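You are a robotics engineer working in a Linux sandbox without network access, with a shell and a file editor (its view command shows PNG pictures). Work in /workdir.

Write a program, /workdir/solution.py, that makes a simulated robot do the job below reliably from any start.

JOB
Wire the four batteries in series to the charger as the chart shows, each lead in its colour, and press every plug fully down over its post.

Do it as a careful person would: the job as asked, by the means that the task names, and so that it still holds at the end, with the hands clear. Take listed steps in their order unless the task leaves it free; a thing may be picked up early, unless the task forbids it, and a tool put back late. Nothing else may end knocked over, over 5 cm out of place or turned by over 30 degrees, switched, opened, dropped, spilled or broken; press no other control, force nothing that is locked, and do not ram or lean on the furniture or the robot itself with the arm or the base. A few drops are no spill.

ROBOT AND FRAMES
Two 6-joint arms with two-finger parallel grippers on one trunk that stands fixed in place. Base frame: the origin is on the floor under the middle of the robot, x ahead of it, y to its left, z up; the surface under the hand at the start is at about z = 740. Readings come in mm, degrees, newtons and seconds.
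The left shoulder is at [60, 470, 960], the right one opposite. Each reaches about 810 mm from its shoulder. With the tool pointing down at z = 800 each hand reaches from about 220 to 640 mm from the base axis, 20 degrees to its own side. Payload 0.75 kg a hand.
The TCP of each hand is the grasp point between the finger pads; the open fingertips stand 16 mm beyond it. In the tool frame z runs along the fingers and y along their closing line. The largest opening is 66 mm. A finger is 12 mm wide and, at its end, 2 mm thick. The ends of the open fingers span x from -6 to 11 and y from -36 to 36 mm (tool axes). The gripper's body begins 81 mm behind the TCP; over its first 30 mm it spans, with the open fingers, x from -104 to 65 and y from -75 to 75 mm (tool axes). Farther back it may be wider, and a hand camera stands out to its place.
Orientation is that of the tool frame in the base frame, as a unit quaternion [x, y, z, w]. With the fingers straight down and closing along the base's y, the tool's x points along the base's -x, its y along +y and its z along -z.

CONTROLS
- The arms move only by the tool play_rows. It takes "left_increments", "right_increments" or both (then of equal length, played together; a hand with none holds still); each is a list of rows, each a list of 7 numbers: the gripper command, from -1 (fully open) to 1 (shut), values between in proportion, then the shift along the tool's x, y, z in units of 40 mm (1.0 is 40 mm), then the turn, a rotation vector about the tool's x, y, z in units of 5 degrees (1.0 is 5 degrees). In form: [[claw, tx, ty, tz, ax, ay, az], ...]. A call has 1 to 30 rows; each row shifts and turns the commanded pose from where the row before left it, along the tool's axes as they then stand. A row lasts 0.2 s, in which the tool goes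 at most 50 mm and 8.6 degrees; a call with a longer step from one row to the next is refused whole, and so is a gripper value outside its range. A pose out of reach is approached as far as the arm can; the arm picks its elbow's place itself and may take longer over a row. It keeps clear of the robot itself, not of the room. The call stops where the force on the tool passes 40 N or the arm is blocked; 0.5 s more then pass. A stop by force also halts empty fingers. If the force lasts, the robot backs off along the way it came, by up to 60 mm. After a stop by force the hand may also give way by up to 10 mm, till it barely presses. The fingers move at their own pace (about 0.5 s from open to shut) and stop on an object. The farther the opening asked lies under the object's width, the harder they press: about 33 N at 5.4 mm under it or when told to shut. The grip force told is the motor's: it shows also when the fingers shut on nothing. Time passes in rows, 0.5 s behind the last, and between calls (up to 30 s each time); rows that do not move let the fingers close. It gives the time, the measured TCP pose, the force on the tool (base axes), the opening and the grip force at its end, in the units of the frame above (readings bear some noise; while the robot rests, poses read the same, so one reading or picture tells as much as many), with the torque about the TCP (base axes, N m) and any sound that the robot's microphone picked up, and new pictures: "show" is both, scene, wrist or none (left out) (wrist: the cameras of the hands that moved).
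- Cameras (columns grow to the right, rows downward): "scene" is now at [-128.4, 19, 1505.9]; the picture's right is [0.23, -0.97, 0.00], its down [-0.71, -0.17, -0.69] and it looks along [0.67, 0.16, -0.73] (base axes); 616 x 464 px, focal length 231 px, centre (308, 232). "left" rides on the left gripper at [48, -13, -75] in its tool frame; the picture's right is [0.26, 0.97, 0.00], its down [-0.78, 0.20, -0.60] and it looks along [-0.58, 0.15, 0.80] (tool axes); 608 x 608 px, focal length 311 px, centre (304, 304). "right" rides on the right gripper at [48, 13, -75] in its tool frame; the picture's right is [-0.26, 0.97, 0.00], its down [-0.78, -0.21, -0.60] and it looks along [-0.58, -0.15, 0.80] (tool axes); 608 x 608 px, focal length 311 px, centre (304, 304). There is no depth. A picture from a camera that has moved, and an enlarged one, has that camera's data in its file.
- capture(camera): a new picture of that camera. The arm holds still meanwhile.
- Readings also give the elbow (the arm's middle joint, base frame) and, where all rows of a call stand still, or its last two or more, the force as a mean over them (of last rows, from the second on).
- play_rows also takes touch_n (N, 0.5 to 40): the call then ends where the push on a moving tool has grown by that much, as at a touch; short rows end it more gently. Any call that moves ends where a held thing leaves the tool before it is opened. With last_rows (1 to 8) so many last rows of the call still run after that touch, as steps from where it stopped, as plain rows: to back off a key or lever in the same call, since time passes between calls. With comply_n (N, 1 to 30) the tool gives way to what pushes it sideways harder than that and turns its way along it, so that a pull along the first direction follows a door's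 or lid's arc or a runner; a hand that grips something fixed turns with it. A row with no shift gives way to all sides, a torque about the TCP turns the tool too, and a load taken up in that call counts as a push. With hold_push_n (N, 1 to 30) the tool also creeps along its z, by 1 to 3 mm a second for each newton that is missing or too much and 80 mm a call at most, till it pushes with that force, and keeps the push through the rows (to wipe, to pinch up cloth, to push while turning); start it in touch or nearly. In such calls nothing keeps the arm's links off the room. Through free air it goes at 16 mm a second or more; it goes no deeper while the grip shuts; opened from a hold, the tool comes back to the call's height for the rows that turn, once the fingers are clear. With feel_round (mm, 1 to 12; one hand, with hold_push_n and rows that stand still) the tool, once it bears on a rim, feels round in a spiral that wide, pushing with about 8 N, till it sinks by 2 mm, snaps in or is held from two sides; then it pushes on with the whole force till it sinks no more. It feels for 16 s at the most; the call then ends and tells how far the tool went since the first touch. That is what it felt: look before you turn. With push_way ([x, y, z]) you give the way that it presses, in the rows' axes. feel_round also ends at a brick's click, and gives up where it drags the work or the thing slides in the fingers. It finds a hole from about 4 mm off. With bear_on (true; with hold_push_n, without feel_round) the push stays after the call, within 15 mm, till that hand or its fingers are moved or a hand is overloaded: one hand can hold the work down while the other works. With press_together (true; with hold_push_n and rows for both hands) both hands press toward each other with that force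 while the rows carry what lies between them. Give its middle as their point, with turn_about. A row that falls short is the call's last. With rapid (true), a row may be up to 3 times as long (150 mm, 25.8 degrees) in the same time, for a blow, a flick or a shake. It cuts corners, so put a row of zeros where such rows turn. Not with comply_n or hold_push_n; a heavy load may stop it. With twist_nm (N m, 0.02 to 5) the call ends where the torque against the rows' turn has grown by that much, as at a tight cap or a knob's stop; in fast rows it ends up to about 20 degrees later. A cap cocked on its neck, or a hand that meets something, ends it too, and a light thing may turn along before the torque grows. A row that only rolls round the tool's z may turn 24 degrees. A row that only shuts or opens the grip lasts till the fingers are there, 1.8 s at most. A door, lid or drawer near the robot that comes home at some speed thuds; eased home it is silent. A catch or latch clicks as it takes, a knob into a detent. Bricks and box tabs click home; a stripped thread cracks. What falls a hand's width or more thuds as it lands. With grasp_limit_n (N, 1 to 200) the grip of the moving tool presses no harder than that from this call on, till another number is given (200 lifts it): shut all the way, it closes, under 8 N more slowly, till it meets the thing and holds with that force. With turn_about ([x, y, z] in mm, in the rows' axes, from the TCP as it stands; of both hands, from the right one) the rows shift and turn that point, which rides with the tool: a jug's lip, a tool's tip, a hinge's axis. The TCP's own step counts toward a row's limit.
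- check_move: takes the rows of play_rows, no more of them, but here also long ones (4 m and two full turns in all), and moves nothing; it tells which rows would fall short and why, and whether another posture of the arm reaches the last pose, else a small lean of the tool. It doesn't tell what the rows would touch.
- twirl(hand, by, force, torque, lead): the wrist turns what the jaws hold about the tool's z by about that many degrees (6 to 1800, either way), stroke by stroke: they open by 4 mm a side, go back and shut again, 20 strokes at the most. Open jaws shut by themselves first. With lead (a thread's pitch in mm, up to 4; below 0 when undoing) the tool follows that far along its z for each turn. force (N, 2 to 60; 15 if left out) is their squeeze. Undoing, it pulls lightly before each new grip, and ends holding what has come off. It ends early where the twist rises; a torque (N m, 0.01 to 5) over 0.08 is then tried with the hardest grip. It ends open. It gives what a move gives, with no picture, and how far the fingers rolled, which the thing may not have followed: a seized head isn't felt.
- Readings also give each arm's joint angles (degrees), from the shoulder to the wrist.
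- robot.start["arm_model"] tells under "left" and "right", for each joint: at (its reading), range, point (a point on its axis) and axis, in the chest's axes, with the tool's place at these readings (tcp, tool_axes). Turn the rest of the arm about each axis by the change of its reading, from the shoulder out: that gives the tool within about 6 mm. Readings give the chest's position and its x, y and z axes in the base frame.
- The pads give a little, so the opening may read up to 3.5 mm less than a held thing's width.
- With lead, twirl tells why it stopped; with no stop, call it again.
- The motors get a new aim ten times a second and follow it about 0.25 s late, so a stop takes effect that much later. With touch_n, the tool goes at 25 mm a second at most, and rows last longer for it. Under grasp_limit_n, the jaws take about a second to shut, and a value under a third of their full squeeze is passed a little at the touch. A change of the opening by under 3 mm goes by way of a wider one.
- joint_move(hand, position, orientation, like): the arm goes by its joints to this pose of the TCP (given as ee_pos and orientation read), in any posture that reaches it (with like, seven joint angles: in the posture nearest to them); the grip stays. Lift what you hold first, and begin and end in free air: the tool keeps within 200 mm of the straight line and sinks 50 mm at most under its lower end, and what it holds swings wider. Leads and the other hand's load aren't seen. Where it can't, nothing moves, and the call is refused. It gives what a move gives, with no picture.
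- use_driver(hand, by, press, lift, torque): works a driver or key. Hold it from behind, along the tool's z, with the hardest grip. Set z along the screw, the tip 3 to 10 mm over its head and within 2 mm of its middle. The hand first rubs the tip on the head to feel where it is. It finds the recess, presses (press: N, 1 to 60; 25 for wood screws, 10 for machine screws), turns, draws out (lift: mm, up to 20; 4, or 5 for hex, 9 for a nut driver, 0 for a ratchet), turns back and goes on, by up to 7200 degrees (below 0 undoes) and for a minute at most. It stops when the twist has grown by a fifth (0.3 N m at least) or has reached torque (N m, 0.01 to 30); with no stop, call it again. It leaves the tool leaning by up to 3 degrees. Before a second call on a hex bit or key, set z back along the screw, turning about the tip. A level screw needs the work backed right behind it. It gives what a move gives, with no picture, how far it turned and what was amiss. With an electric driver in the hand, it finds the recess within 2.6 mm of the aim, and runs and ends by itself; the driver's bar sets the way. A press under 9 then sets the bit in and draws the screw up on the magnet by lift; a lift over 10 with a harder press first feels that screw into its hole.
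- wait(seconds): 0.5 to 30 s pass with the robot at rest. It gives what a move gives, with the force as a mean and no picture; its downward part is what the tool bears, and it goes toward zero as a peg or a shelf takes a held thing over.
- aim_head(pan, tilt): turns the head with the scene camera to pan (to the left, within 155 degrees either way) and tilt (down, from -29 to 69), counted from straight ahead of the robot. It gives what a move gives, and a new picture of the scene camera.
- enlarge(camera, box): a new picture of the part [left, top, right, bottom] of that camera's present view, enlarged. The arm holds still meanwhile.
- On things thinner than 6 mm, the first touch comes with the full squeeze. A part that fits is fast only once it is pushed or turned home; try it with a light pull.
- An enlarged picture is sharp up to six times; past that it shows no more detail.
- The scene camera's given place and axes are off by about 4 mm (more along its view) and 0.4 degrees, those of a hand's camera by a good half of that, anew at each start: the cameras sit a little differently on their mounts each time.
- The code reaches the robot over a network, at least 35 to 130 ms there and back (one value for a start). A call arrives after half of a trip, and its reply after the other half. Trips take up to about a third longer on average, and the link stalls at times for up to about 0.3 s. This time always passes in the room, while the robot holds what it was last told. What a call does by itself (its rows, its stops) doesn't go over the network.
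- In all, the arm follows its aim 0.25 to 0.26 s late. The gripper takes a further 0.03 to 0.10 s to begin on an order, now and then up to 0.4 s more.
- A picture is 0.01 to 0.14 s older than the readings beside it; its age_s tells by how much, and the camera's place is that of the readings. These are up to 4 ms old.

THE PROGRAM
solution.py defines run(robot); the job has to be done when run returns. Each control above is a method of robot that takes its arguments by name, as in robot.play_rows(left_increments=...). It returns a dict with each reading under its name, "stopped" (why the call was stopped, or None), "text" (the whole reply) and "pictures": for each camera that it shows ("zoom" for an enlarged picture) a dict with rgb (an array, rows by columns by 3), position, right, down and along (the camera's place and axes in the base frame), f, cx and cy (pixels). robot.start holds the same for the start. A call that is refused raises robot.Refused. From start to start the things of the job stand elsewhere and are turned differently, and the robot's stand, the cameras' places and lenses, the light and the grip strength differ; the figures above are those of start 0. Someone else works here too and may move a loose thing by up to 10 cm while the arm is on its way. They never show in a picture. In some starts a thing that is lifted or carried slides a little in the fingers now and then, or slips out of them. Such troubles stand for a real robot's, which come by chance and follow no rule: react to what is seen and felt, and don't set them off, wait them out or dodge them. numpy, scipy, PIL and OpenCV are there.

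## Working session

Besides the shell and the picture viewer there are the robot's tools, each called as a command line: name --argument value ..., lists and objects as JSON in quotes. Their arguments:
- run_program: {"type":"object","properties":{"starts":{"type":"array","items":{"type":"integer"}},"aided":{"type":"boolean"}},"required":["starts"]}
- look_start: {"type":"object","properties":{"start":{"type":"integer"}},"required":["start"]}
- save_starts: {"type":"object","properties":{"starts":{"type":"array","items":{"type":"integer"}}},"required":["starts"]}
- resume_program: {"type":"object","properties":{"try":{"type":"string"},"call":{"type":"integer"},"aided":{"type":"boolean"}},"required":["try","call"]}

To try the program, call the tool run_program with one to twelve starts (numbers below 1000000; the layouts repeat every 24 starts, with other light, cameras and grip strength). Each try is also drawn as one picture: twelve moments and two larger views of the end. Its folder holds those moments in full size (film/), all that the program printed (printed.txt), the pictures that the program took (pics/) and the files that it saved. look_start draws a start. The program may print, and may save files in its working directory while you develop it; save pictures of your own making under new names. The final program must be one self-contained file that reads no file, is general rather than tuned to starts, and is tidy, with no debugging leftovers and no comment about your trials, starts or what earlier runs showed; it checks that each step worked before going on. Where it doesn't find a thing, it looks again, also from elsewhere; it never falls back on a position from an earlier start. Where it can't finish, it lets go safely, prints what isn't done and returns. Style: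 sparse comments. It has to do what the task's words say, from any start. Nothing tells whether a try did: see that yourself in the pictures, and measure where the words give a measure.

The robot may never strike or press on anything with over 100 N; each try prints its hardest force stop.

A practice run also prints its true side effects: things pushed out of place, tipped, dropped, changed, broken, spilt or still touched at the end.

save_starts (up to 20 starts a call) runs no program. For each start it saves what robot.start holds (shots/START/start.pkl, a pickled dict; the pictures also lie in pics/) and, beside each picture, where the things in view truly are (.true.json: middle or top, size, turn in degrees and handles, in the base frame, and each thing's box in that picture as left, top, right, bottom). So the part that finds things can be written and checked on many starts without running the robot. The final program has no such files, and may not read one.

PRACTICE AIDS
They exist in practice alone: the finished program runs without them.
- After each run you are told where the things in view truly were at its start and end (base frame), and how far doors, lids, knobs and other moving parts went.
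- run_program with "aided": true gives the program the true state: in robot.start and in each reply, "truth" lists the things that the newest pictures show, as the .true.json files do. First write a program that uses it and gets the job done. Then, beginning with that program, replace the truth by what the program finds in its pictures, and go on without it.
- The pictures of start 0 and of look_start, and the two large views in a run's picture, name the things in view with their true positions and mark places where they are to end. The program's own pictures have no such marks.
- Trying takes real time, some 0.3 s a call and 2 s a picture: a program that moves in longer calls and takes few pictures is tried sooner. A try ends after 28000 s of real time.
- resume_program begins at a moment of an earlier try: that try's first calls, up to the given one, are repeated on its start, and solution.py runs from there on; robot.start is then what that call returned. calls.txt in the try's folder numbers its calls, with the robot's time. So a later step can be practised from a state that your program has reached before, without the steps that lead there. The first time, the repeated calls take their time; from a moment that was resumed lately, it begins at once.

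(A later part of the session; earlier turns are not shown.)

```bash
cd /workdir && sed -n 960,1420p solution.py
```

```text
    def view(self, picture):
        view = View(picture)
        view.reading = self.reading
        view.T = self.true(self.reading) @ self.camera
        shapes = fingers(self.width) + fingers(self.width, np.vstack([FINGER[4:], FINGER_ROOT]))
        view.hidden = view.mask(*(apply(self.hand, P) for P in shapes), grow=2)
        return view

    def look(self):
        """The hand camera's view, from the last move if that took a picture."""
        if self.side not in (self.reply.get('pictures') or ()):
            self.play([self.command], look=True)
        return self.view(self.reply['pictures'][self.side])

    def find_fingers(self, picture):
        view = View(picture)
        view.T = self.camera
        parts = [(P, 'black', None) for P in fingers(self.width)]
        starts = [align(view, parts, shifted(self.tips, view.T[:3, 2] * depth), 45) for depth in range(-16, 17, 4)]
        fits = [fit([view], parts, [self.tips], (3, 0.2), (12, 12, 8, 5, 3, 2, 2), view.eye, [T]) for T in starts]
        (tips,), ((hits, n),) = max(fits, key=lambda found: found[1][0, 0])
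        if hits > 0.3 * n:
            self.tips = tips

    def find_rack(self, view, rack, span, pivot=(0, 0, TOP)):
        """Correct the arm's idea of the world by where the rack is seen."""
        start = align(view, RACK, rack, span) if span else rack
        (seen,), ((hits, n),) = fit([view], RACK, [rack], (10, 2.5), (14, 10, 8, 5, 3, 2, 2), pivot, [start])
        camera = rack @ inv(seen) @ view.T
        as_expected = norm(apply(seen, pivot) - apply(rack, pivot)) < 1.5
        enough = min(60, (10 if as_expected else 25) + 0.25 * n)
        if hits < enough or not self.learn(view.reading, camera @ inv(self.camera)):
            return False
        view.T = camera
        return True


# ---------------------------------------------------------------- planning

def rolled(roll):
    return frame(Rot.from_euler('X', roll, degrees=True).as_matrix())


def side_grip(azimuth, tilt):
    """The fingers' frame in that of a plug which they hold by its sides, and the cost of that grip."""
    R, aside = ori(azimuth, tilt), abs(wrap(2 * azimuth)) / 2
    if aside <= 30:
        height, depth, cost = 3, 7 + 3.5 * ramp(abs(tilt), 25, 40), (aside / 40) ** 2
    else:  # the boot is under a finger, so only the plug's top can be held
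        height, depth, cost = 4.3 + 4.7 * abs(R[2, 2]) + 5 * abs(R[2, 0]), 11, 3
    return frame(R, UP * height - depth * R[:, 2]), cost + min(((tilt - 30) / 22) ** 2, 2 + abs(tilt - 30) / 30)


def fine_grips():
    """The grips with which a plug can go onto a post, their costs, and how it leans with each when stood up."""
    found = []
    for azimuth, tilt in product(range(0, 360, 10), range(-50, 66, 5)):
        grip, cost = side_grip(azimuth, tilt)
        lean = np.clip(tilt - np.clip(tilt, -22, 35), -22, 22)
        R = Rot.from_rotvec(lean * grip[:3, 1], degrees=True).as_matrix()
        found.append((grip, cost, frame(R, UP * (1 + abs(lean) / 7))))
    return map(np.array, zip(*found))


def rough_grips():
    """Grips that only serve to move a plug: those from the sides and below, and those by its two ends."""
    sides = [side_grip(azimuth, tilt)[0] for azimuth, tilt in product(range(0, 360, 15), range(-180, 180, 15))
             if abs(tilt) > 55 and (abs(tilt) <= 105 or abs(wrap(2 * azimuth)) <= 60)]
    ends = [frame(ori(azimuth, 90)) @ turned(roll, (0, 0, -9)) for azimuth in range(0, 360, 10) for roll in (-90, 90)]
    return np.array(sides + ends)


GRIPS, GRIP_COST, LEANS = fine_grips()
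ROUGH = rough_grips()
# How a plug may be turned when it is let go on the table, the side that it falls to if any, and the cost of that.
RESTS = [(turned(0, back=rise) @ rolled(roll), np.sign(roll), (abs(rise) + abs(roll - round(roll / 90) * 90)) / 20)
         for roll, rise in product((0, -20, 20, -90, 90, -70, 70, -115, 115), (0, -20, 20, 45))
         if rise < 45 or abs(roll) > 45]
AROUND = np.arange(-180, 180, 10)
LANDING = 197.0  # this far from a post the free plug of a lead is set down,
LAID = 160.0  # and to about this distance it is drawn
SKEWS = (-45, 45)  # the boot on the post is turned so far from that way, to tip the free plug to a known side
LYING = ((21, 25), (30, 58), (37, 10), (54, 10), (75, 5))  # how it may then lie: turn of its top, rise of its boot
STOOD = 172.0  # this far from the post it stands upright
HANG = 270.0  # a plug this high above the table has its mate hanging free,
OVERHANG = 50.0  # this far out along the boot
TIPS = np.vstack([P[:4] * (1 - t) + P[4:] * t for P in fingers(OPEN) + fingers(21) for t in (0, 0.3)])
BODY = np.vstack([P[:4] * (1 - t) + P[4:] * t for P in fingers(OPEN) for t in (0.65, 1)] + fingers(OPEN, FINGER_ROOT)
                 + [lattice(-15, 15, -75, 75, -77, -77), lattice(35, 65, -30, 30, -79, -79),
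                    lattice(65, 65, -30, 30, -110, -110), lattice(-115, -60, -21, 21, -95, -95),
                    lattice(-115, -115, -21, 21, -135, -135), box(-30, 30, -30, 30, -175, -135)])
JAW = lattice(0, 0, -24, 24, 15, 15, 8)


def yaw(T):
    """Which way a plug's boot would point if it were stood up."""
    return heading(swing(T[:3, 2], UP) @ T[:3, 0])


def placed(poses, P):
    return P @ np.swapaxes(poses[:, :3, :3], 1, 2) + poses[:, None, :3, 3]


def likeness(poses, T):
    """3 for a pose that is turned as T is, 2.7 at about 30 degrees from it."""
    return np.einsum('nij,ij->n', poses[:, :3, :3], T[:3, :3])


def from_cables(P, plugs):
    """How far, seen from above, each point is from the cables of the plugs."""
    cables = np.vstack([p.cable for p in plugs if p.mate] + [np.full(3, 1e4)])
    return norm((P[..., None, :] - cables)[..., :2]).min(-1)


def landings(anchor, skew, twisted=False):
    """The poses that the free plug may come to rest in, given the plug on the post."""
    side, way = np.sign(-skew if twisted else skew), heading(anchor[:3, 0]) - 0.82 * skew
    if not skew:
        return [turned(way + 180, (*(anchor[:3, 3] + STOOD * toward(way))[:2], TABLE + 15))]
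    spot, poses = (*(anchor[:3, 3] + LAID * toward(way))[:2], TABLE + 11), []
    for turn, rise in LYING:
        z, x = toward(way + side * turn), turned(way + side * (turn + 90), back=rise)[:3, 0]
        poses.append(frame(np.column_stack([x, np.cross(z, x), z]), spot))
    return poses


class Plan:
    """One pick and place, to a post or to the table. goal is the plug's pose at the end, landing its mate's place."""

    def __init__(self, cost, arm=None, plug=None, grip=None, goal=None, post=None, landing=None):
        self.cost, self.arm, self.plug, self.grip = cost, arm, plug, grip
        self.goal, self.post, self.landing = goal, post, landing
        self.caught = False  # whether another lead has to be shaken off

    def route(self, start, held):
        """The hand's way from having lifted the plug to holding it above its goal."""
        if self.landing is not None:
            return self.laying(start, held)
        if self.post:
            return self.circling(start, shifted(self.goal, UP * 70) @ inv(held))
        return self.arm.sweep(start, shifted(self.goal, UP * 30) @ inv(held))

    def laying(self, start, held):
        """Lift the lead till its free plug hangs, set that down and draw it along."""
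        arm, plug = self.arm, self.plug
        tail = plug.mate.at if plug.mate else np.array([EDGE + 10, plug.at[1], TABLE])
        back = unit((plug.at - tail) * [1, 1, 0])
        radius = min(norm(plug.at - tail), 205)
        rise = [tail + radius * (back * np.cos(a) + UP * np.sin(a)) for a in np.radians((25, 42, 60, 77))]
        rise = [p for p in rise if p[2] > start[2, 3]] + [np.append((tail + 45 * back)[:2], TABLE + HANG)]
        lift = [arm.within_reach(frame(start[:3, :3], p)) for p in rise]
        boot = toward(yaw(self.goal))
        over = (self.landing - OVERHANG * boot)[:2]
        end = self.goal[:3, 3] + (20 * boot + 40 * UP if self.post else 20 * UP)
        high, low = (*over, TABLE + HANG), (*over, TABLE + 205)
        way = [*np.linspace(high, low, 6), *np.linspace(low, end, 10)]
        down = [arm.within_reach(frame(self.goal[:3, :3], p) @ inv(held)) for p in way]
        return lift + arm.sweep(lift[-1], down[0]) + down[:1] * 4 + down

    def circling(self, start, end):
        """Take a lead's second plug up and round the first."""
        arm, anchor = self.arm, self.plug.anchor
        out, to = start[:3, 3] - anchor, end[:3, 3] - anchor
        way = unit(out * [1, 1, 0])
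        lift = [frame(start[:3, :3], anchor + way * min(s, out @ way) + UP * h) for s, h in ((160, -10), (125, 80))]
        lift = [arm.within_reach(T) for T in lift if T[2, 3] > start[2, 3]] or [start]
        out = lift[-1][:3, 3] - anchor

        def track(t):
            flat = toward(heading(out) + t * wrap(heading(to) - heading(out)))
            return anchor + flat * ((1 - t) * norm(out[:2]) + t * norm(to[:2])) + UP * ((1 - t) * out[2] + t * to[2])

        return lift + arm.sweep(lift[-1], end, track)


def cheapest(plans):
    return min(plans, key=lambda plan: plan.cost, default=Plan(np.inf))


class Planner:
    def __init__(self, arms, rack):
        self.arms, self.rack = arms, rack
        self.plugs, self.tables = [], {}
        self.laid = {post: [] for post in POSTS}  # the ways in which a lead has already been laid from each post
        self.forgive()

    def forgive(self):
        self.failed, self.detours = [], []

    def blame(self, arm, grips):
        """What the grips cost for being like one that has failed."""
        return sum(2 * ramp(likeness(grips, plan.grip), 2.7, 3) for plan in self.failed if plan.arm is arm)

    def update(self, plugs):
        self.plugs, self.tables = plugs, {}

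    def post(self, name):
        return apply(self.rack, (*POSTS[name], SEAT))

    def posted(self, but=None):
        return [p for p in self.plugs if p.post and p is not but]

    def loose(self, but):
        """The plugs on the table, but for those of one lead."""
        return [p for p in self.plugs if not p.post and p not in (but, but.mate)]

    def room(self, P, plugs=(), blocks=BLOCKS):
        """Distance of points from the table, the rack and the plugs."""
        Q = apply(inv(self.rack), P).astype(np.float32)
        d = np.full(Q.shape[:-1], np.inf)
        for block in blocks.astype(np.float32):
            d = np.minimum(d, norm(np.maximum(np.maximum(block[::2] - Q, Q - block[1::2]), 0)))
        for plug in plugs:
            for ball in plug.balls():
                d = np.minimum(d, norm(P - ball[:3]) - ball[3])
        return d

    def nearness(self, hands, plugs, blocks=BLOCKS):
        cost = np.zeros(len(hands))
        for P, least, enough in ((TIPS, 0.01, 3), (BODY, 4, 18)):
            ok = np.isfinite(cost)
            if ok.any():
                near = [p for p in plugs if norm(hands[ok, :3, 3] - p.at).min() < norm(P).max() + 50]
                d = self.room(placed(hands[ok], P), near, blocks).min(1)
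                cost[ok] += np.where(d > least, 4 * ramp(d, enough, least) ** 2, np.inf)
        return cost

    def risk(self, arm, hands, plugs):
        """Cost of hand poses: it grows near joint limits and near things."""
        margin = arm.margin(hands)
        cost = np.where(margin > 0, 3 * ramp(margin, 14, 0) ** 2 + 4 * ramp(margin, 4, 0), np.inf)
        cost[margin > 0] += self.nearness(hands[margin > 0], plugs)
        return cost

    def access(self, arm, hands, plugs):
        """The same for poses that are reached and left along the fingers."""
        cost = np.where(hands[:, 2, 2] < -0.4, 0, np.inf)
        for height in (0, 25, 48, 70):
            ok = np.isfinite(cost)
            if not ok.any():
                break
            T = hovering(hands[ok], height)
            if height:
                free = self.room(placed(T, BODY), plugs).min(1) > 5
                if height < 70:
                    free &= np.minimum(arm.margin(T), arm.margin(frame(p=UP * 0.73 * height) @ hands[ok])) > 0
                cost[ok] += np.where(free, 0, np.inf)
            else:
                cost[ok] = self.risk(arm, T, plugs)
        return cost

    def crowding(self, hands, others):
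        """Cost of hand poses near loose plugs, or with the cable of one between the fingers."""
        cost = self.nearness(hands, others, BLOCKS[:0])
        if len(hands):
            jaws = placed(hands, JAW)
            cost += 10 * ramp(from_cables(jaws, others).min(1), 16, 8) * ramp(jaws[..., 2].min(1) - TABLE, 22, 14)
        return cost

    def grasp(self, arm, hands, plugs, cable=None):
        """Cost of taking hold at these hand poses, where a cable may arch overhead."""
        cost = self.access(arm, hands, plugs)
        ok = np.isfinite(cost)
        if cable is not None and ok.any():
            P = (cable[2::3] - hands[ok, None, :3, 3]) @ hands[ok, :3, :3]
            cost[ok] += 4 * ramp(norm(P[:, :, None] - BODY).min((1, 2)), 22, 10)
        return cost

    def take(self, arm, plug, grips=GRIPS, costs=GRIP_COST):
        """Cost of each grip on a plug where it is; the one that the hand is ready for comes cheaper."""
        hands, mate, others = plug.pose @ grips, plug.mate, self.loose(plug)
        cable = None if plug.anchor is None else arch(plug.pose, mate.pose)
        cost = costs + self.grasp(arm, hands, self.posted(plug) + [mate] * bool(mate), cable) + self.blame(arm, grips)
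        ok = np.isfinite(cost)
        cost[ok] += self.crowding(hands[ok], others)
        if mate and not mate.post:  # as it tips over, the trailing plug can hook a cable at its foot
            cost += 7 * ramp(from_cables(mate.at, others), 26, 18)
        if norm(arm.hand[:3, 3] - plug.at) < 110:
            cost -= 0.8 * ramp(likeness(hands, arm.hand), 2.5, 3)
        return cost

    def put(self, arm, post, after=None):
        """Cost of holding a plug on a post, by the way its boot points and by grip, and the wrist's winding.

        after is a post that will have its plug by then.
        """
        if (arm, post, after) not in self.tables:
            hands = np.array([turned(a, self.post(post)) for a in AROUND])[:, None] @ GRIPS[None]
            cost = self.risk(arm, hands, [p for p in self.posted() if p.post not in (post, after)])
            if after:
                ok, coming = np.isfinite(cost), Plug(None, turned(180, self.post(after)))
                cost[ok] += np.maximum(self.nearness(hands[ok], [coming], BLOCKS[:0]) - 2.5, 0)
            cost[arm.margin(frame(p=UP * 70) @ hands) < 0] = np.inf
            hiding = GRIPS[:, 2, 0]  # how far the fingers come between the camera and the post
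            cost += 6 * ramp(hiding, -0.2, 0.2) + np.where(hiding > 0.2, np.inf, 0)
            ok = np.isfinite(cost)
            cameras = (hands[ok] @ inv(arm.tips) @ arm.camera)[:, None, :3, :]
            rays = apply(self.rack, lattice(-55, 55, -176, 176, TOP, TOP)) - UP * 25 - cameras[..., 3]
            in_view = np.sum(unit(rays) * cameras[..., 2], -1) > 0.72
            cost[ok] += 5 * ramp(np.sum(in_view * ramp(norm(rays), 330, 150), -1), 14, 2)
            self.tables[arm, post, after] = cost, arm.winding(hands)
        return self.tables[arm, post, after]

    def closing(self, arm, pose, anchor, post, after=None):
        """Cost of bringing a lead's second plug from pose to a post, the first being home at anchor."""
        cost, winding = self.put(arm, post, after)
        now, then = heading(anchor[:3, 3] - pose[:3, 3]), heading(anchor[:3, 3] - self.post(post))
        bow = wrap(AROUND - then)
        natural = wrap(then - now) + bow - wrap(yaw(pose) - now)
        best_bow = np.clip(-wrap(yaw(anchor) - then - 180), -55, 55)
        # The wrist has to turn the way that does not wind the cable up.
        unwound = abs(winding - arm.winding(pose @ GRIPS) - natural[:, None]) < 150
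        return np.where(unwound, cost + (((bow - best_bow) / 45) ** 2)[:, None], np.inf)

    def second(self, plug, post):
        plans = []
        for arm in self.arms:
            cost = self.take(arm, plug) + self.closing(arm, plug.pose, plug.mate.pose, post)
            a, g = np.unravel_index(cost.argmin(), cost.shape)
            plans.append(Plan(cost[a, g], arm, plug, GRIPS[g], turned(AROUND[a], self.post(post)), post))
        return cheapest(plans)

    def chances(self, post, other, skew):
        """The best hand poses for taking a free plug on to the other post, and their cost.

        They are given for each way that the boot on the first post may point, and each of its landings.
        """
        if (post, other, skew) not in self.tables:
            arms = [arm for arm in self.arms if self.put(arm, other, post)[0].min() < 12]
            table = self.tables[post, other, skew] = {}
            # A lead that keeps landing badly may have a twist in it, which tips its plug the other way.
            twisted = len(self.laid[post]) in (2, 4, 6, 8)
            for i, boot in enumerate(AROUND):
                anchor = turned(boot, self.post(post))
                poses = landings(anchor, skew, twisted)
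                spot = poses[0][:3, 3]
                if arms and self.room(spot + UP * 70, (), BLOCKS[:5]) > 48 and spot[0] < self.rack[0, 3]:
                    plugs = [p for p in self.posted() if p.post != post] + [Plug(None, anchor)]
                    costs = [[self.grasp(arm, pose @ GRIPS, plugs, arch(pose, anchor))
                              + self.closing(arm, pose, anchor, other, post).min(0) for arm in arms] for pose in poses]
                    costs = GRIP_COST + np.min(costs, 1)
                    best = costs.argsort(1)[:, :20]
                    table[i] = np.array(poses)[:, None] @ GRIPS[best], np.take_along_axis(costs, best, 1)
        return self.tables[post, other, skew]

    def outlook(self, post, other, skew, others):
        """For each way that a first plug's boot may point, the likely cost of the second among other loose plugs."""
        expected = np.full(len(AROUND), np.inf)
        for i, (hands, costs) in self.chances(post, other, skew).items():
            ok, costs = costs < 16, np.minimum(costs, 16)
            costs[ok] += self.crowding(hands[ok], others)
            expected[i] = np.minimum(costs.min(1), 16).mean()
        beside = np.minimum(expected, 14)
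        return (4 * expected + np.roll(beside, 1) + np.roll(beside, -1)) / 6

    def clutter(self, P, others):
        """Cost of laying a lead along the points P, near other loose plugs or the table's edges."""
        cost = 0.0
        if others:
            cost += 8 * ramp(min(norm((P - p.at)[:, :2]).min() for p in others), 65, 25) ** 2
            cost += 2.5 * ramp(from_cables(P, others).min(), 28, 10)
        return cost + 20 * ramp(P[:, 0].min() - EDGE, 45, 10) + 20 * ramp(SIDE - abs(P[:, 1]).max(), 150, 80)

    def first(self, plug, post, other):
        """Bring a lead's first plug to a post, and lay the second where it can be taken next."""
        here, others, plans = self.post(post), self.loose(plug), []
        takes = [self.take(arm, plug) for arm in self.arms]
        for skew in SKEWS:
            draws = [here + np.outer((LAID, LANDING), toward(boot - skew)) for boot in AROUND]
            laying = self.outlook(post, other, skew, others) + [self.clutter(P, others) for P in draws]
            for azimuth in self.laid[post]:
                laying += 4 * ramp(abs(wrap(AROUND - skew - azimuth)), 25, 5)
            for arm, take in zip(self.arms, takes):
                if (arm, post, skew) not in self.tables:
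                    high = np.array([turned(boot, P[1] - OVERHANG * toward(boot) + UP * (HANG - SEAT))
                                     for boot, P in zip(AROUND, draws)])
                    self.tables[arm, post, skew] = 4 * ramp(arm.margin(high[:, None] @ GRIPS[None]), 2, -12)
                cost = take + self.put(arm, post)[0] + self.tables[arm, post, skew] + laying[:, None]
                a, g = np.unravel_index(cost.argmin(), cost.shape)
                plans.append(Plan(cost[a, g], arm, plug, GRIPS[g], turned(AROUND[a], here), post, draws[a][1]))
        return cheapest(plans)

    def stand(self, plug, other):
        """Stand a lead's free plug upright, where it can be taken on to the other post."""
        anchor, others, plans = plug.mate, self.loose(plug), []
        outlooks = self.outlook(anchor.post, other, 0, others)
        for arm in self.arms:
            take = self.take(arm, plug)
            g = np.nonzero(take < 14)[0]
            for a, outlook in zip(AROUND, outlooks):
                astray = abs(wrap(a - yaw(anchor.pose)))
                if not len(g) or astray > 45 or outlook > 12:
                    continue
                (upright,) = landings(turned(a, anchor.at), 0)
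                there = outlook + self.clutter(upright[None, :3, 3], others) + (astray / 25) ** 2
                there += 3 * len(self.detours)
                for twist in (-20, 0, 20):
                    goals = upright @ turned(twist) @ LEANS[g]
                    hands = goals @ GRIPS[g]
                    turn = abs(arm.joints(hands) - arm.joints(plug.pose @ GRIPS[g])).max(1)
                    cost = take[g] + there + self.access(arm, hands, self.posted() + others)
                    cost += 20 * ramp(turn, 110, 190) + abs(twist) / 20
                    plans.append(Plan(cost.min(), arm, plug, GRIPS[g[cost.argmin()]], goals[cost.argmin()]))
        return cheapest(plans)

    def again(self, plug, turning):
        """Press a plug on a post once more, or put it on afresh, turning its boot toward the lead's other end."""
        now = abs(wrap(AROUND - yaw(plug.pose))).argmin()
        astray = abs(wrap(AROUND - heading(self.post(OTHER_END[plug.post]) - plug.at)))[:, None]
        plans = []
        for arm in self.arms:
            cost, winding = self.put(arm, plug.post)
            cost = GRIP_COST + self.blame(arm, GRIPS) + cost[now] + cost + astray / 10
            cost[abs(winding - winding[now]) > (55 if turning else 5)] = np.inf
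            a, g = np.unravel_index(cost.argmin(), cost.shape)
            plans.append(Plan(cost[a, g], arm, plug, GRIPS[g], plug.pose @ turned(AROUND[a] - AROUND[now]), plug.post))
        return cheapest(plans)

    def fallen(self, plug, spot, side):
        """Cost of taking a lead to its post by the easier end, were it laid from spot with its plugs on one side."""
        plugs = self.posted(plug) + self.loose(plug)
        post = next(post for colour, *posts in CHART for post in posts
                    if colour == plug.colour and all(p.post != post for p in plugs))
        ends = shifted(spot, UP * -4) @ rolled(90 * side) @ np.array([turned(0), turned(180, (SPAN - 8, 0, 0))])
        hands = np.vstack([end @ turned(0, back=astray) @ GRIPS for astray in (-12, 12) for end in ends])
        costs = [GRIP_COST + self.put(arm, post)[0].min(0) + self.access(arm, hands, plugs).reshape(2, 2, -1)
                 for arm in self.arms]
        return np.minimum(np.min(costs, (0, 2, 3)), 16).mean()

    def aside(self, plug, near):
        """Lay a lead out afresh on a free part of the table near a given point, where it can be taken again."""
        spots, goals, others = [], [], self.loose(plug)
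        for x, y, a in product(range(345, 446, 25), range(-450, 451, 50), (-110, -90, -70, 70, 90, 110)):
            line = np.array([x, y, TABLE + 15]) + np.outer(np.linspace(0, SPAN, 12), toward(a))
            cost = norm((line.mean(0) - near)[:2]) / 100 + 2 * self.clutter(line, others)
            cost += 10 * ramp(self.room(line + UP * 60, (), BLOCKS[:5]).min(), 80, 40)
            spots.append((cost + abs(wrap(a - yaw(plug.pose))) / 180, turned(a, line[0])))
        for cost, spot in sorted(spots, key=lambda spot: spot[0])[:60]:
            later = {side: self.fallen(plug, spot, side) for side in (-1, 1)}
            later[0] = sum(later.values()) / 4  # an upright plug may yet be pulled over by its mate
            for rest, side, unrest in RESTS:
                goal = spot @ rest
                goal[2, 3] = resting_height(goal) + 1
                tried = sum(np.less(gap(plan.goal, goal), (60, 45)).all() for plan in self.detours)
                goals.append((cost + unrest + later[side] + 3 * tried, goal, apply(spot, (SPAN + 40, 0, 0))))
        grips, costs = np.vstack([GRIPS, ROUGH]), np.append(GRIP_COST, np.full(len(ROUGH), 7))
        plans = []
        for arm in self.arms:
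            take = self.take(arm, plug, grips, costs)
            g = take.argsort()[:60]
            for cost, goal, landing in sorted(goals, key=lambda goal: goal[0]):
                if cost + take.min() < cheapest(plans).cost:
                    hands = goal @ grips[g]
                    high = frame(p=unit(landing - goal[:3, 3]) * (SPAN - 10) + UP * HANG) @ hands
                    cost = cost + take[g] + self.access(arm, hands, self.posted(plug) + others)
                    cost += 4 * ramp(arm.margin(high), 2, -12)
                    plans.append(Plan(cost.min(), arm, plug, grips[g[cost.argmin()]], goal, None, landing))
        return cheapest(plans)

    def passable(self, plan):
```

```bash
cd /workdir && sed -n 1420,1900p solution.py
```

```text
    def passable(self, plan):
        """Whether the arm can go the whole way without the hand touching the rack or its plugs."""
        start = shifted(plan.plug.pose @ plan.grip, UP * 35)
        path = straight(start, plan.route(start, inv(plan.grip)), 40)
        posted = self.posted(plan.plug)
        return plan.arm.can_follow(path) and self.room(placed(path, BODY), posted).min() > 2

    def adapt(self, plan):
        """Turn the goal about its post a little, if the way that the plug has come to be held calls for it."""
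        turns = np.arange(-48, 49, 8)
        goals = np.array([plan.goal @ turned(a) for a in turns])
        hands = goals @ inv(plan.arm.held)
        cost = self.risk(plan.arm, hands, self.posted(plan.plug)) + abs(turns) / 10 + 6 * ramp(abs(turns), 24, 48)
        cost += 10 * ramp(plan.arm.margin(frame(p=UP * 60) @ hands), 1, -4)
        if cost.min() == np.inf:
            raise Retry(f'the {plan.plug.colour} plug cannot go onto {plan.post} the way it is held')
        plan.goal, plan.grip = goals[cost.argmin()], inv(plan.arm.held)


# ---------------------------------------------------------------- the job

MOST_STEPS = 40
FLUSH = -1.2  # the height that the head's camera gives for a plug that is home


class Job:
    def __init__(self, robot):
        self.robot = robot
        self.arms = [Arm(robot, 'left'), Arm(robot, 'right')]
        self.home = {}  # post -> the plug on it
        self.plugs = []
        self.shaken = 0
        self.head = self.levelled = self.rack = self.bench = self.planner = self.plan = None

    def undone(self):
        return [post for _, *posts in CHART for post in posts if not (post in self.home and self.home[post].firm)]

    def next_link(self):
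        """The colour and posts of the first lead that is not yet in place, and its plug that is, if any."""
        for colour, *posts in CHART:
            plugs = [self.home[post] for post in posts if post in self.home]
            if len(plugs) < 2:
                return colour, posts, plugs[0] if plugs else None

    # ------------------------------------------------------------ looking

    def overview(self):
        """The bench from the head, joined from three enlarged pictures."""
        head = self.head
        far, near = head.project(np.array([[660, 0, TABLE + 140], [250, 0, TABLE]]))
        top, bottom = int(far[1]), int(near[1])
        width = min(int(np.ceil((bottom - top) * head.w / head.h)), head.w // 3)
        lefts = (head.w - 3 * width) // 2 + width * np.arange(3)
        tiles = [self.robot.enlarge(camera='scene', box=[int(x), top, int(x + width), bottom])['pictures']['zoom']
                 for x in lefts]
        return View({**tiles[0], 'rgb': np.hstack([tile['rgb'] for tile in tiles])})

    def prepare(self):
        """Find the rack, and learn from it where the head's camera and the hands truly are."""
        for pan, tilt in ((0, 50), (0, 44), (10, 54), (-10, 54)):
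            self.head = View(self.robot.aim_head(pan=pan, tilt=tilt)['pictures']['scene'])
            view = self.overview()
            seen = find_rack(view)
            if seen is not None:
                break
        else:
            raise Retry('the batteries are not in sight')
        self.rack = turned(heading(seen[:3, 0]), view.on_plane(view.project(seen[:3, 3]), TABLE))
        self.levelled = self.rack @ inv(seen) @ view.T
        for arm in self.arms:
            arm.find_rack(arm.first_view, self.rack, 45)
        self.planner = Planner(self.arms, self.rack)
        return view

    def survey(self):
        """With the hands out of the way, see that no plug has risen from its post and where the others lie."""
        for arm in self.arms:
            arm.park()
        view = self.bench = self.overview() if self.planner else self.prepare()
        view.T = self.levelled
        heights = {post: standing_proud(view, plug) for post, plug in self.home.items()}
        self.home = {post: plug for post, plug in self.home.items() if heights[post] is not None}
        usual = np.median([heights[post] for post in self.home] + [FLUSH] * 2)
        for post, plug in self.home.items():
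            plug.firm &= heights[post] < usual + 0.85 * np.clip(plug.presses - 2, 1, 4)
        for plug in self.plugs:
            plug.mate = None
        open_ends = [self.home[a] if a in self.home else self.home[b] for _, a, b in CHART
                     if (a in self.home) != (b in self.home)]
        loose = []
        for colour in ('red', 'yellow', 'black'):
            missing = sum(post not in self.home for c, *posts in CHART if c == colour for post in posts)
            if missing:
                loose += loose_plugs(view, self.rack, colour, missing)
        for plug in loose:
            before = (p for p in self.plugs if p.colour == plug.colour and norm(p.at - plug.at) < 12)
            plug.lead = next((p.lead for p in before), None)
        pair_up(view, loose + open_ends)
        self.plugs = list(self.home.values()) + loose
        self.planner.update(self.plugs)

    def search(self):
        """If the head does not see the plug that is needed next, look for it with the hands' cameras."""
        colour, _, anchor = self.next_link()
        for arm in self.arms:
            if anchor.mate if anchor else any(p.colour == colour and not p.post for p in self.plugs):
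                return
            arm.travel(arm.lookout, look=True)
            view = arm.look()
            arm.find_rack(view, self.rack, 45)
            arm.park()
            found = [plug for plug in loose_plugs(view, self.rack, colour, 6)
                     if all(norm(plug.at - p.at) > 30 for p in self.plugs)][:1]
            if anchor:
                pair_up(view, found + [anchor])
            self.plugs += found

    def inspect(self, arm, plug):
        """Look at a plug from above it, and settle which way it lies."""
        view = arm.look()
        if plug.post:
            return self.bearings(arm, view, plug.post, 45)
        scale = view.scale(plug.at)
        view.dull(scale)
        expected = view.project(plug.at)
        allowed = cv2.circle(np.zeros_like(view.hidden), tuple(map(int, expected)), int(45 * scale), 1, -1)
        spots = blobs(view, plug.colour, 11 * scale, allowed)
        if not spots:
            raise Retry(f'the {plug.colour} plug is no longer where it was')
        spot = min(spots, key=lambda uv: norm(uv - expected))
        centre = view.eye + view.ray(spot) * norm(plug.at - view.eye)
        plug.sights = plug.sights[:1] + plug.sights[1:][-1:] + [(view, centre)]
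        poses, share = fit_plug(*zip(*plug.sights), plug.colour, plug.anchor)
        if share < 0.35 or norm(poses[-1][:3, 3] - plug.at) > 28:
            raise Retry(f'the {plug.colour} plug is no longer where it was')
        plug.pose[:3, :3] = poses[-1][:3, :3]
        plug.pose[2, 3] = resting_height(plug.pose)
        arm.shift(plug.at - poses[-1][:3, 3])

    def bearings(self, arm, view, post, span):
        view.hidden |= view.mask(*(apply(p.pose, PLUG) for p in self.home.values()), grow=2)
        if not any(arm.find_rack(view, self.rack, s, (*POSTS[post], TOP)) for s in (span, 60)):
            raise Retry('the rack is not in sight')

    def see_held(self, arm, view, colour):
        """Follow the plug in the fingers, where it may have slid or turned."""
        def fitted(expected, start, slack):
            (pose,), ((hits, n),) = fit([view], parts, [expected], slack, (12, 8, 5, 3, 2, 2),
                                        starts=[start], joined=True)
            return hits / (n + 1e-9), pose

        parts, last = plug_parts(colour), arm.hand @ arm.held
        share, seen = fitted(last, last, (2, 5))
        enough = np.clip(share + 0.2, 0.45, 0.62)
        if share < enough:
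            far = share < 0.42
            turns = product(range(-60, 61, 20), (0, -40, 40)) if far else product(range(-30, 31, 15), (0,))
            poses = [arm.hand @ turned(0, back=a) @ arm.held @ turned(b) for a, b in turns]
            share, seen = max((fitted(T if far else last, align(view, parts, T, 40), (5, 15)) for T in poses),
                              key=lambda found: found[0] - gap(found[1], last)[1] / 800)
        if share >= enough:
            arm.held = inv(arm.hand) @ seen
        view.hidden |= view.mask(*(apply(arm.hand @ arm.held, P) for P in (PLUG, BOOT)), grow=2)

    def sight(self, plan, span=0):
        """The held plug in the frame of its seat, as the hand's camera sees the two."""
        arm = plan.arm
        view = arm.look()
        self.see_held(arm, view, plan.plug.colour)
        self.bearings(arm, view, plan.post, span)
        return inv(frame(p=plan.goal[:3, 3])) @ arm.hand @ arm.held

    # ------------------------------------------------------------ choosing

    def above(self, plug):
        """The loose leads that lie on this plug's lead."""
        return [p for p in self.plugs if p.mate and not p.post and not p.mate.post and p not in (plug, plug.mate)
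                and lies_under(self.bench, plug, p)]

    def close_link(self, anchor, other):
        """Bring the free plug to the other post; failing that, stand it up or lay the whole lead anew."""
        planner = self.planner
        if anchor.mate:
            plan = planner.second(anchor.mate, other)
            if plan.cost > 11:
                stand = planner.stand(anchor.mate, other)
                if stand.cost < min(plan.cost + 2, 20):
                    return stand
            if plan.cost < max(17, 14 + 3 * len(planner.laid[anchor.post])):
                return plan
        return planner.first(anchor, anchor.post, other)

    def open_link(self, colour, posts):
        """Bring a lead's first plug to a post; failing that, lay that lead or one lying on it elsewhere."""
        planner = self.planner
        ends = [p for p in self.plugs if p.colour == colour and not p.post]
        free = [p for p in ends if p.mate and not self.above(p)]
        orders = [(a, b) for a, b in (posts, posts[::-1]) if POSTS[a][0] <= 0]
        # A plug whose mate is not seen goes first, for that may lie on the batteries.
        for group in ([p for p in ends if not p.mate], free):
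            plans = [planner.first(p, *order) for p in group for order in orders]
            for plan in plans:
                plan.cost += 3 * (plan.post != posts[0])
                if colour == 'yellow' and plan.plug.mate:  # leads are used up from the right, as the posts are
                    plan.cost += (plan.plug.at[1] + plan.plug.mate.at[1]) / 300
            plan = cheapest(plans)
            if plan.cost > 24 + 2 * len(planner.detours):
                plan = cheapest(planner.aside(p, planner.post(posts[0]) * [0.72, 0.7, 1]) for p in group)
            if plan.cost < np.inf:
                return plan
        return cheapest(planner.aside(p, (p.at + p.mate.at) / 2) for end in ends if end.mate for p in self.above(end))

    def untangle(self, wanted):
        """A plan to part two leads if a plug of the one is caught on the cable of the other, else the one wanted."""
        loose = [p for p in self.plugs if p.mate and not p.post and not p.mate.post]
        caught = [(a, b) for a, b in product(loose, loose) if b not in (a, a.mate) and from_cables(a.at, [b]) < 11.5]
        if not caught or self.shaken >= 3:
            return wanted
        plug, other = min(caught, key=lambda pair: from_cables(pair[0].at, pair[1:]))
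        both = plug, plug.mate, other, other.mate
        spot = other.cable[norm((other.cable - plug.at)[:, :2]).argmin()]
        # The cable springs away as it comes free, so it is the one to hold if that would be off the table.
        falls = spot[0] < plug.at[0] - 4 and min(other.at[0], other.mate.at[0]) < EDGE + 70
        ends = both[2:] if falls and not lies_under(self.bench, other, plug) else both[:1]
        on_top = [p for p in self.above(ends[0]) if p not in both]
        if on_top and wanted.plug not in both:
            return wanted
        plan = cheapest(self.planner.aside(p, (p.at + p.mate.at) / 2) for p in on_top or ends)
        plan.caught = not on_top
        return plan if plan.cost < np.inf else wanted

    def make_room(self, colour):
        """Lay aside a lead that has a plug close beside one of this colour."""
        loose = [p for p in self.plugs if not p.post]
        beside = [p for p in loose if p.anchor is None
                  and any(q.colour == colour and q not in (p, p.mate) and norm(p.at - q.at) < 70 for q in loose)]
        return cheapest(self.planner.aside(p, p.at * [0.8, 1, 1]) for p in beside)

    def miswired(self):
        """The later plug of a link, if the cable from one of its posts turns out to end in a loose plug."""
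        for colour, *posts in CHART:
            if all(post in self.home for post in posts):
                for plug, post in product((p for p in self.plugs if p.colour == colour and not p.post), posts):
                    if trace(self.bench, colour, self.home[post].pose, plug.pose)[1] > max(0.85, plug.link + 0.15):
                        return self.home[posts[1]]

    def choose(self):
        for plug in self.home.values():
            if not plug.firm:
                return self.planner.again(plug, plug.stubborn and OTHER_END[plug.post] in self.home)
        colour, posts, anchor = self.next_link()
        stray = self.miswired()
        for _ in range(5):
            if stray:
                plan = self.planner.aside(stray, stray.at * [0.65, 1, 1])
            elif anchor:
                plan = self.close_link(anchor, posts[posts[0] == anchor.post])
            else:
                plan = self.untangle(self.open_link(colour, posts))
            if plan.cost == np.inf:
                plan = self.make_room(colour)
            if plan.cost == np.inf:
                break
            if self.planner.passable(plan):
                return plan
            self.planner.failed.append(plan)
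        raise Retry(f'no way to take a {colour} lead')

    # ------------------------------------------------------------ handling

    def approach(self):
        """Go above the next plug and look, till the look bears the plan out."""
        plan = self.choose()
        for _ in range(5):
            self.plan, arm, plug = plan, plan.arm, plan.plug
            for other in self.arms:
                if other is not arm:
                    other.park()
            arm.claw = OPEN_CLAW
            arm.travel(arm.within_reach(hovering(plug.pose @ plan.grip, 70)), look=True)
            before = plug.pose.copy()
            self.inspect(arm, plug)
            if gap(before, plug.pose)[1] > 5:
                plan = self.choose()
            if plan.arm is arm and plan.plug is plug and gap(arm.hand, plug.pose @ plan.grip)[1] < 22:
                return plan
        raise Retry(f'no good view of the {plug.colour} plug')

    def pick(self, plan):
        arm, plug = plan.arm, plan.plug
        parts = plug_parts(plug.colour)
        clear = 0
        for height in (28, 0, 0, 0, 0):
            goal = hovering(plug.pose @ plan.grip, height)
            if arm.force[2] > 14 and gap(arm.hand, goal)[0] < 15:  # fingertips that rest on the table do not slide
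                clear += 1.5
                arm.move(shifted(goal, UP * 10), step=5)
            arm.move(shifted(goal, UP * clear), step=10, look=True)
            view = arm.look()
            if plug.post:
                self.bearings(arm, view, plug.post, 20)
            else:
                view.dull(view.scale(plug.at))
                (seen,), ((hits, n),) = fit([view], parts, [plug.pose], (6, 3), (14, 10, 8, 5, 3, 2, 2),
                                            starts=[align(view, parts, plug.pose, 25)], joined=True)
                if hits < 0.35 * n:
                    raise Retry(f'lost sight of the {plug.colour} plug')
                arm.shift(plug.at - seen[:3, 3])
                plug.pose[:3, :3] = seen[:3, :3]
            miss = (inv(shifted(plug.pose @ plan.grip, UP * clear)) @ arm.hand)[:3, 3]
            if not height and norm(miss * [1, 0.5, 1]) < 3:
                break
        arm.grip(1)
        by_ends = abs(plan.grip[2, 1]) > 0.5
        if abs(arm.width - (29 if by_ends else 21)) > 4:
            raise Retry(f'the fingers missed the {plug.colour} plug')
        arm.held = inv(arm.hand) @ plug.pose
        axis = arm.held[:3, 2]
        arm.held[:3, :3] = swing(axis, axis * ([0, 1, 0] if by_ends else [1, 0, 1])) @ arm.held[:3, :3]
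        arm.held[1, 3] = 0
        arm.trail, arm.free_lag = [arm.hand], arm.lag.copy()

    def lift(self, plan):
        arm, plug = plan.arm, plan.plug
        if plug.post:
            del self.home[plug.post]
            plug.post, plug.firm = None, False
            arm.move(shifted(arm.hand, UP * 8), step=2, push=-10)
        arm.move(shifted(arm.hand, UP * 35), step=8, look=True)
        self.see_held(arm, arm.look(), plug.colour)

    def carry(self, plan):
        arm = plan.arm
        if plan.post:
            self.planner.adapt(plan)
        route = plan.route(arm.hand, arm.held)
        for _ in range(2 * plan.caught):
            arm.move(route.pop(0), step=10)
            arm.shake()
        arm.move(*route, step=22, look=bool(plan.post))

    def mount(self, plan):
        """Lower the held plug over the tip of its post."""
        arm = plan.arm

        def lower(height, aim, span=0):
            if arm.margin(plan.goal @ inv(arm.held)) < 0.5 or gap(arm.held, inv(plan.grip))[1] > 12:
                self.planner.adapt(plan)
            arm.move(shifted(plan.goal, (*aim, height)) @ inv(arm.held), step=6, look=True)
            return apply(self.sight(plan, span), (0, 0, -15)) - (*aim, -15)

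        with suppress(Retry):  # from this high the rack may be out of view
            self.sight(plan, 45)
        for aim in [(0, 0)] * 3 + [(2.5, 0), (-2.5, 0), (0, 2.5), (0, -2.5)]:
            lower(31, aim, 25)
            lower(24, aim)
            if norm(lower(18.5, aim)[:2]) < 2.5:
                foot = lower(7, aim)
                if foot[2] < 11.5 and norm(foot[:2]) < 6:
                    return
        raise Retry(f'the {plan.plug.colour} plug does not go onto {plan.post}')

    def insert(self, plan):
        """Push the held plug down its post as far as the fingers' friction allows."""
        arm, plug = plan.arm, plan.plug
        plug.pose, plug.post = turned(yaw(arm.hand @ arm.held), plan.goal[:3, 3]), plan.post
        plug.sights = []
        self.home[plan.post] = plug
        if plan.landing is not None:
            self.planner.laid[plan.post].append(heading(plan.landing - plug.at))
        arm.sink((plug.pose @ inv(arm.held))[:3, :3], arm.held[:3, 3], plug.at, (2, 4, 6, 8, 10), 1.0)
        arm.let_go(NARROW_CLAW)

    def see_posted(self, arm, plug):
        """The pose of a plug on its post, which may lean and stand proud."""
        view = arm.look()
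        hidden = view.hidden.copy()
        self.bearings(arm, view, plug.post, 20)
        view.hidden = hidden
        seen = on_post(view, plug)
        if seen is None:
            del self.home[plug.post]
            raise Retry(f'the {plug.colour} plug did not stay on {plug.post}')
        return seen

    def press(self, arm, plug):
        """Press on top of a plug with shut fingers, and see and feel that it is fully down."""
        R = arm.hand[:3, :3]
        tip = FINGER[0 if R[2, 0] > 0 else 2] * [1, 0, 1]
        top = plug.at + 15 * UP
        plug.presses += 1
        for force in (20, 26, 26):
            for height in (14, 22, 30, 38):
                arm.move(frame(R, top + height * UP - R @ tip), step=10)
                if apply(arm.hand, tip)[2] > top[2] + 8:
                    break
            arm.grip(1, look=True)
            if arm.width > 6:
                arm.let_go()
                continue
            seen = self.see_posted(arm, plug)
            aim = apply(seen, (0, 0, 17))
            if norm(seen[:3, 3] - plug.at) < 3.5:
                aim[:2] = top[:2]
            for _ in range(3):
                arm.move(frame(R, aim - R @ tip), step=4)
                if norm((apply(arm.hand, tip) - aim)[:2]) < 2.5:
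                    break
            arm.sink(R, tip, top, (5, 12, force), -5)
            self.bearings(arm, arm.look(), plug.post, 20)
            felt = apply(arm.hand, tip) - top
            plug.pose = turned(yaw(seen), plug.at)
            plug.firm = -6 < felt[2] < 2.2 and norm(felt[:2]) < 9
            arm.move(arm.hand)
            if plug.firm:
                break
        arm.move(hovering(arm.hand, 30), step=15)
        if not plug.firm:
            raise Retry(f'the {plug.colour} plug does not go fully down on {plug.post}')
        self.planner.forgive()

    def step(self):
        for arm in self.arms:
            arm.trail = []
        if self.next_link():
            self.search()
        plan = self.plan = self.approach()
        arm, plug = plan.arm, plan.plug
        again = plug.post and not plug.firm
        if again and not plug.stubborn:
            return self.press(arm, plug)
        self.shaken += plan.caught
        self.pick(plan)
        self.lift(plan)
        if not again:
            plug.presses = 0
            self.carry(plan)
        if plan.post:
            self.mount(plan)
            self.insert(plan)
            self.press(arm, plug)
        else:
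            self.planner.detours.append(plan)
            arm.move(shifted(plan.goal, UP * 8) @ inv(arm.held), step=8)
            arm.move(plan.goal @ inv(arm.held), step=4)
            arm.let_go()
            arm.move(hovering(arm.hand, 40), step=10)

    def recover(self):
        """Put back what is held and get the hands clear, as far as each move allows."""
        plan = self.plan
        if plan:
            self.planner.failed.append(plan)
            # The plug may end on a post, put back or slipped onto it; the next survey tells.
            for pose, post in product([plan.plug.pose] * plan.arm.holding + [plan.goal], POSTS):
                if plan.arm.trail and norm(pose[:3, 3] - self.planner.post(post)) < 5:
                    self.home.setdefault(post, Plug(plan.plug.colour, pose, post))
        for arm in self.arms:
            for action in (arm.put_back, arm.withdraw, arm.resume, arm.park):
                try:
                    action()
                except Exception as trouble:
                    print('While getting clear:', trouble)


def run(robot):
    job = Job(robot)
    for steps_left in range(MOST_STEPS, -1, -1):
        job.plan = None
        try:
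            job.survey()
            if not job.undone():
                print('All plugs are down on their posts.')
                return
            if steps_left:
                job.step()
        except Exception as trouble:
            print('Starting the step anew:', trouble)
            job.recover()
    print('Not done: no plug is known to be fully down on', ', '.join(job.undone()))
```

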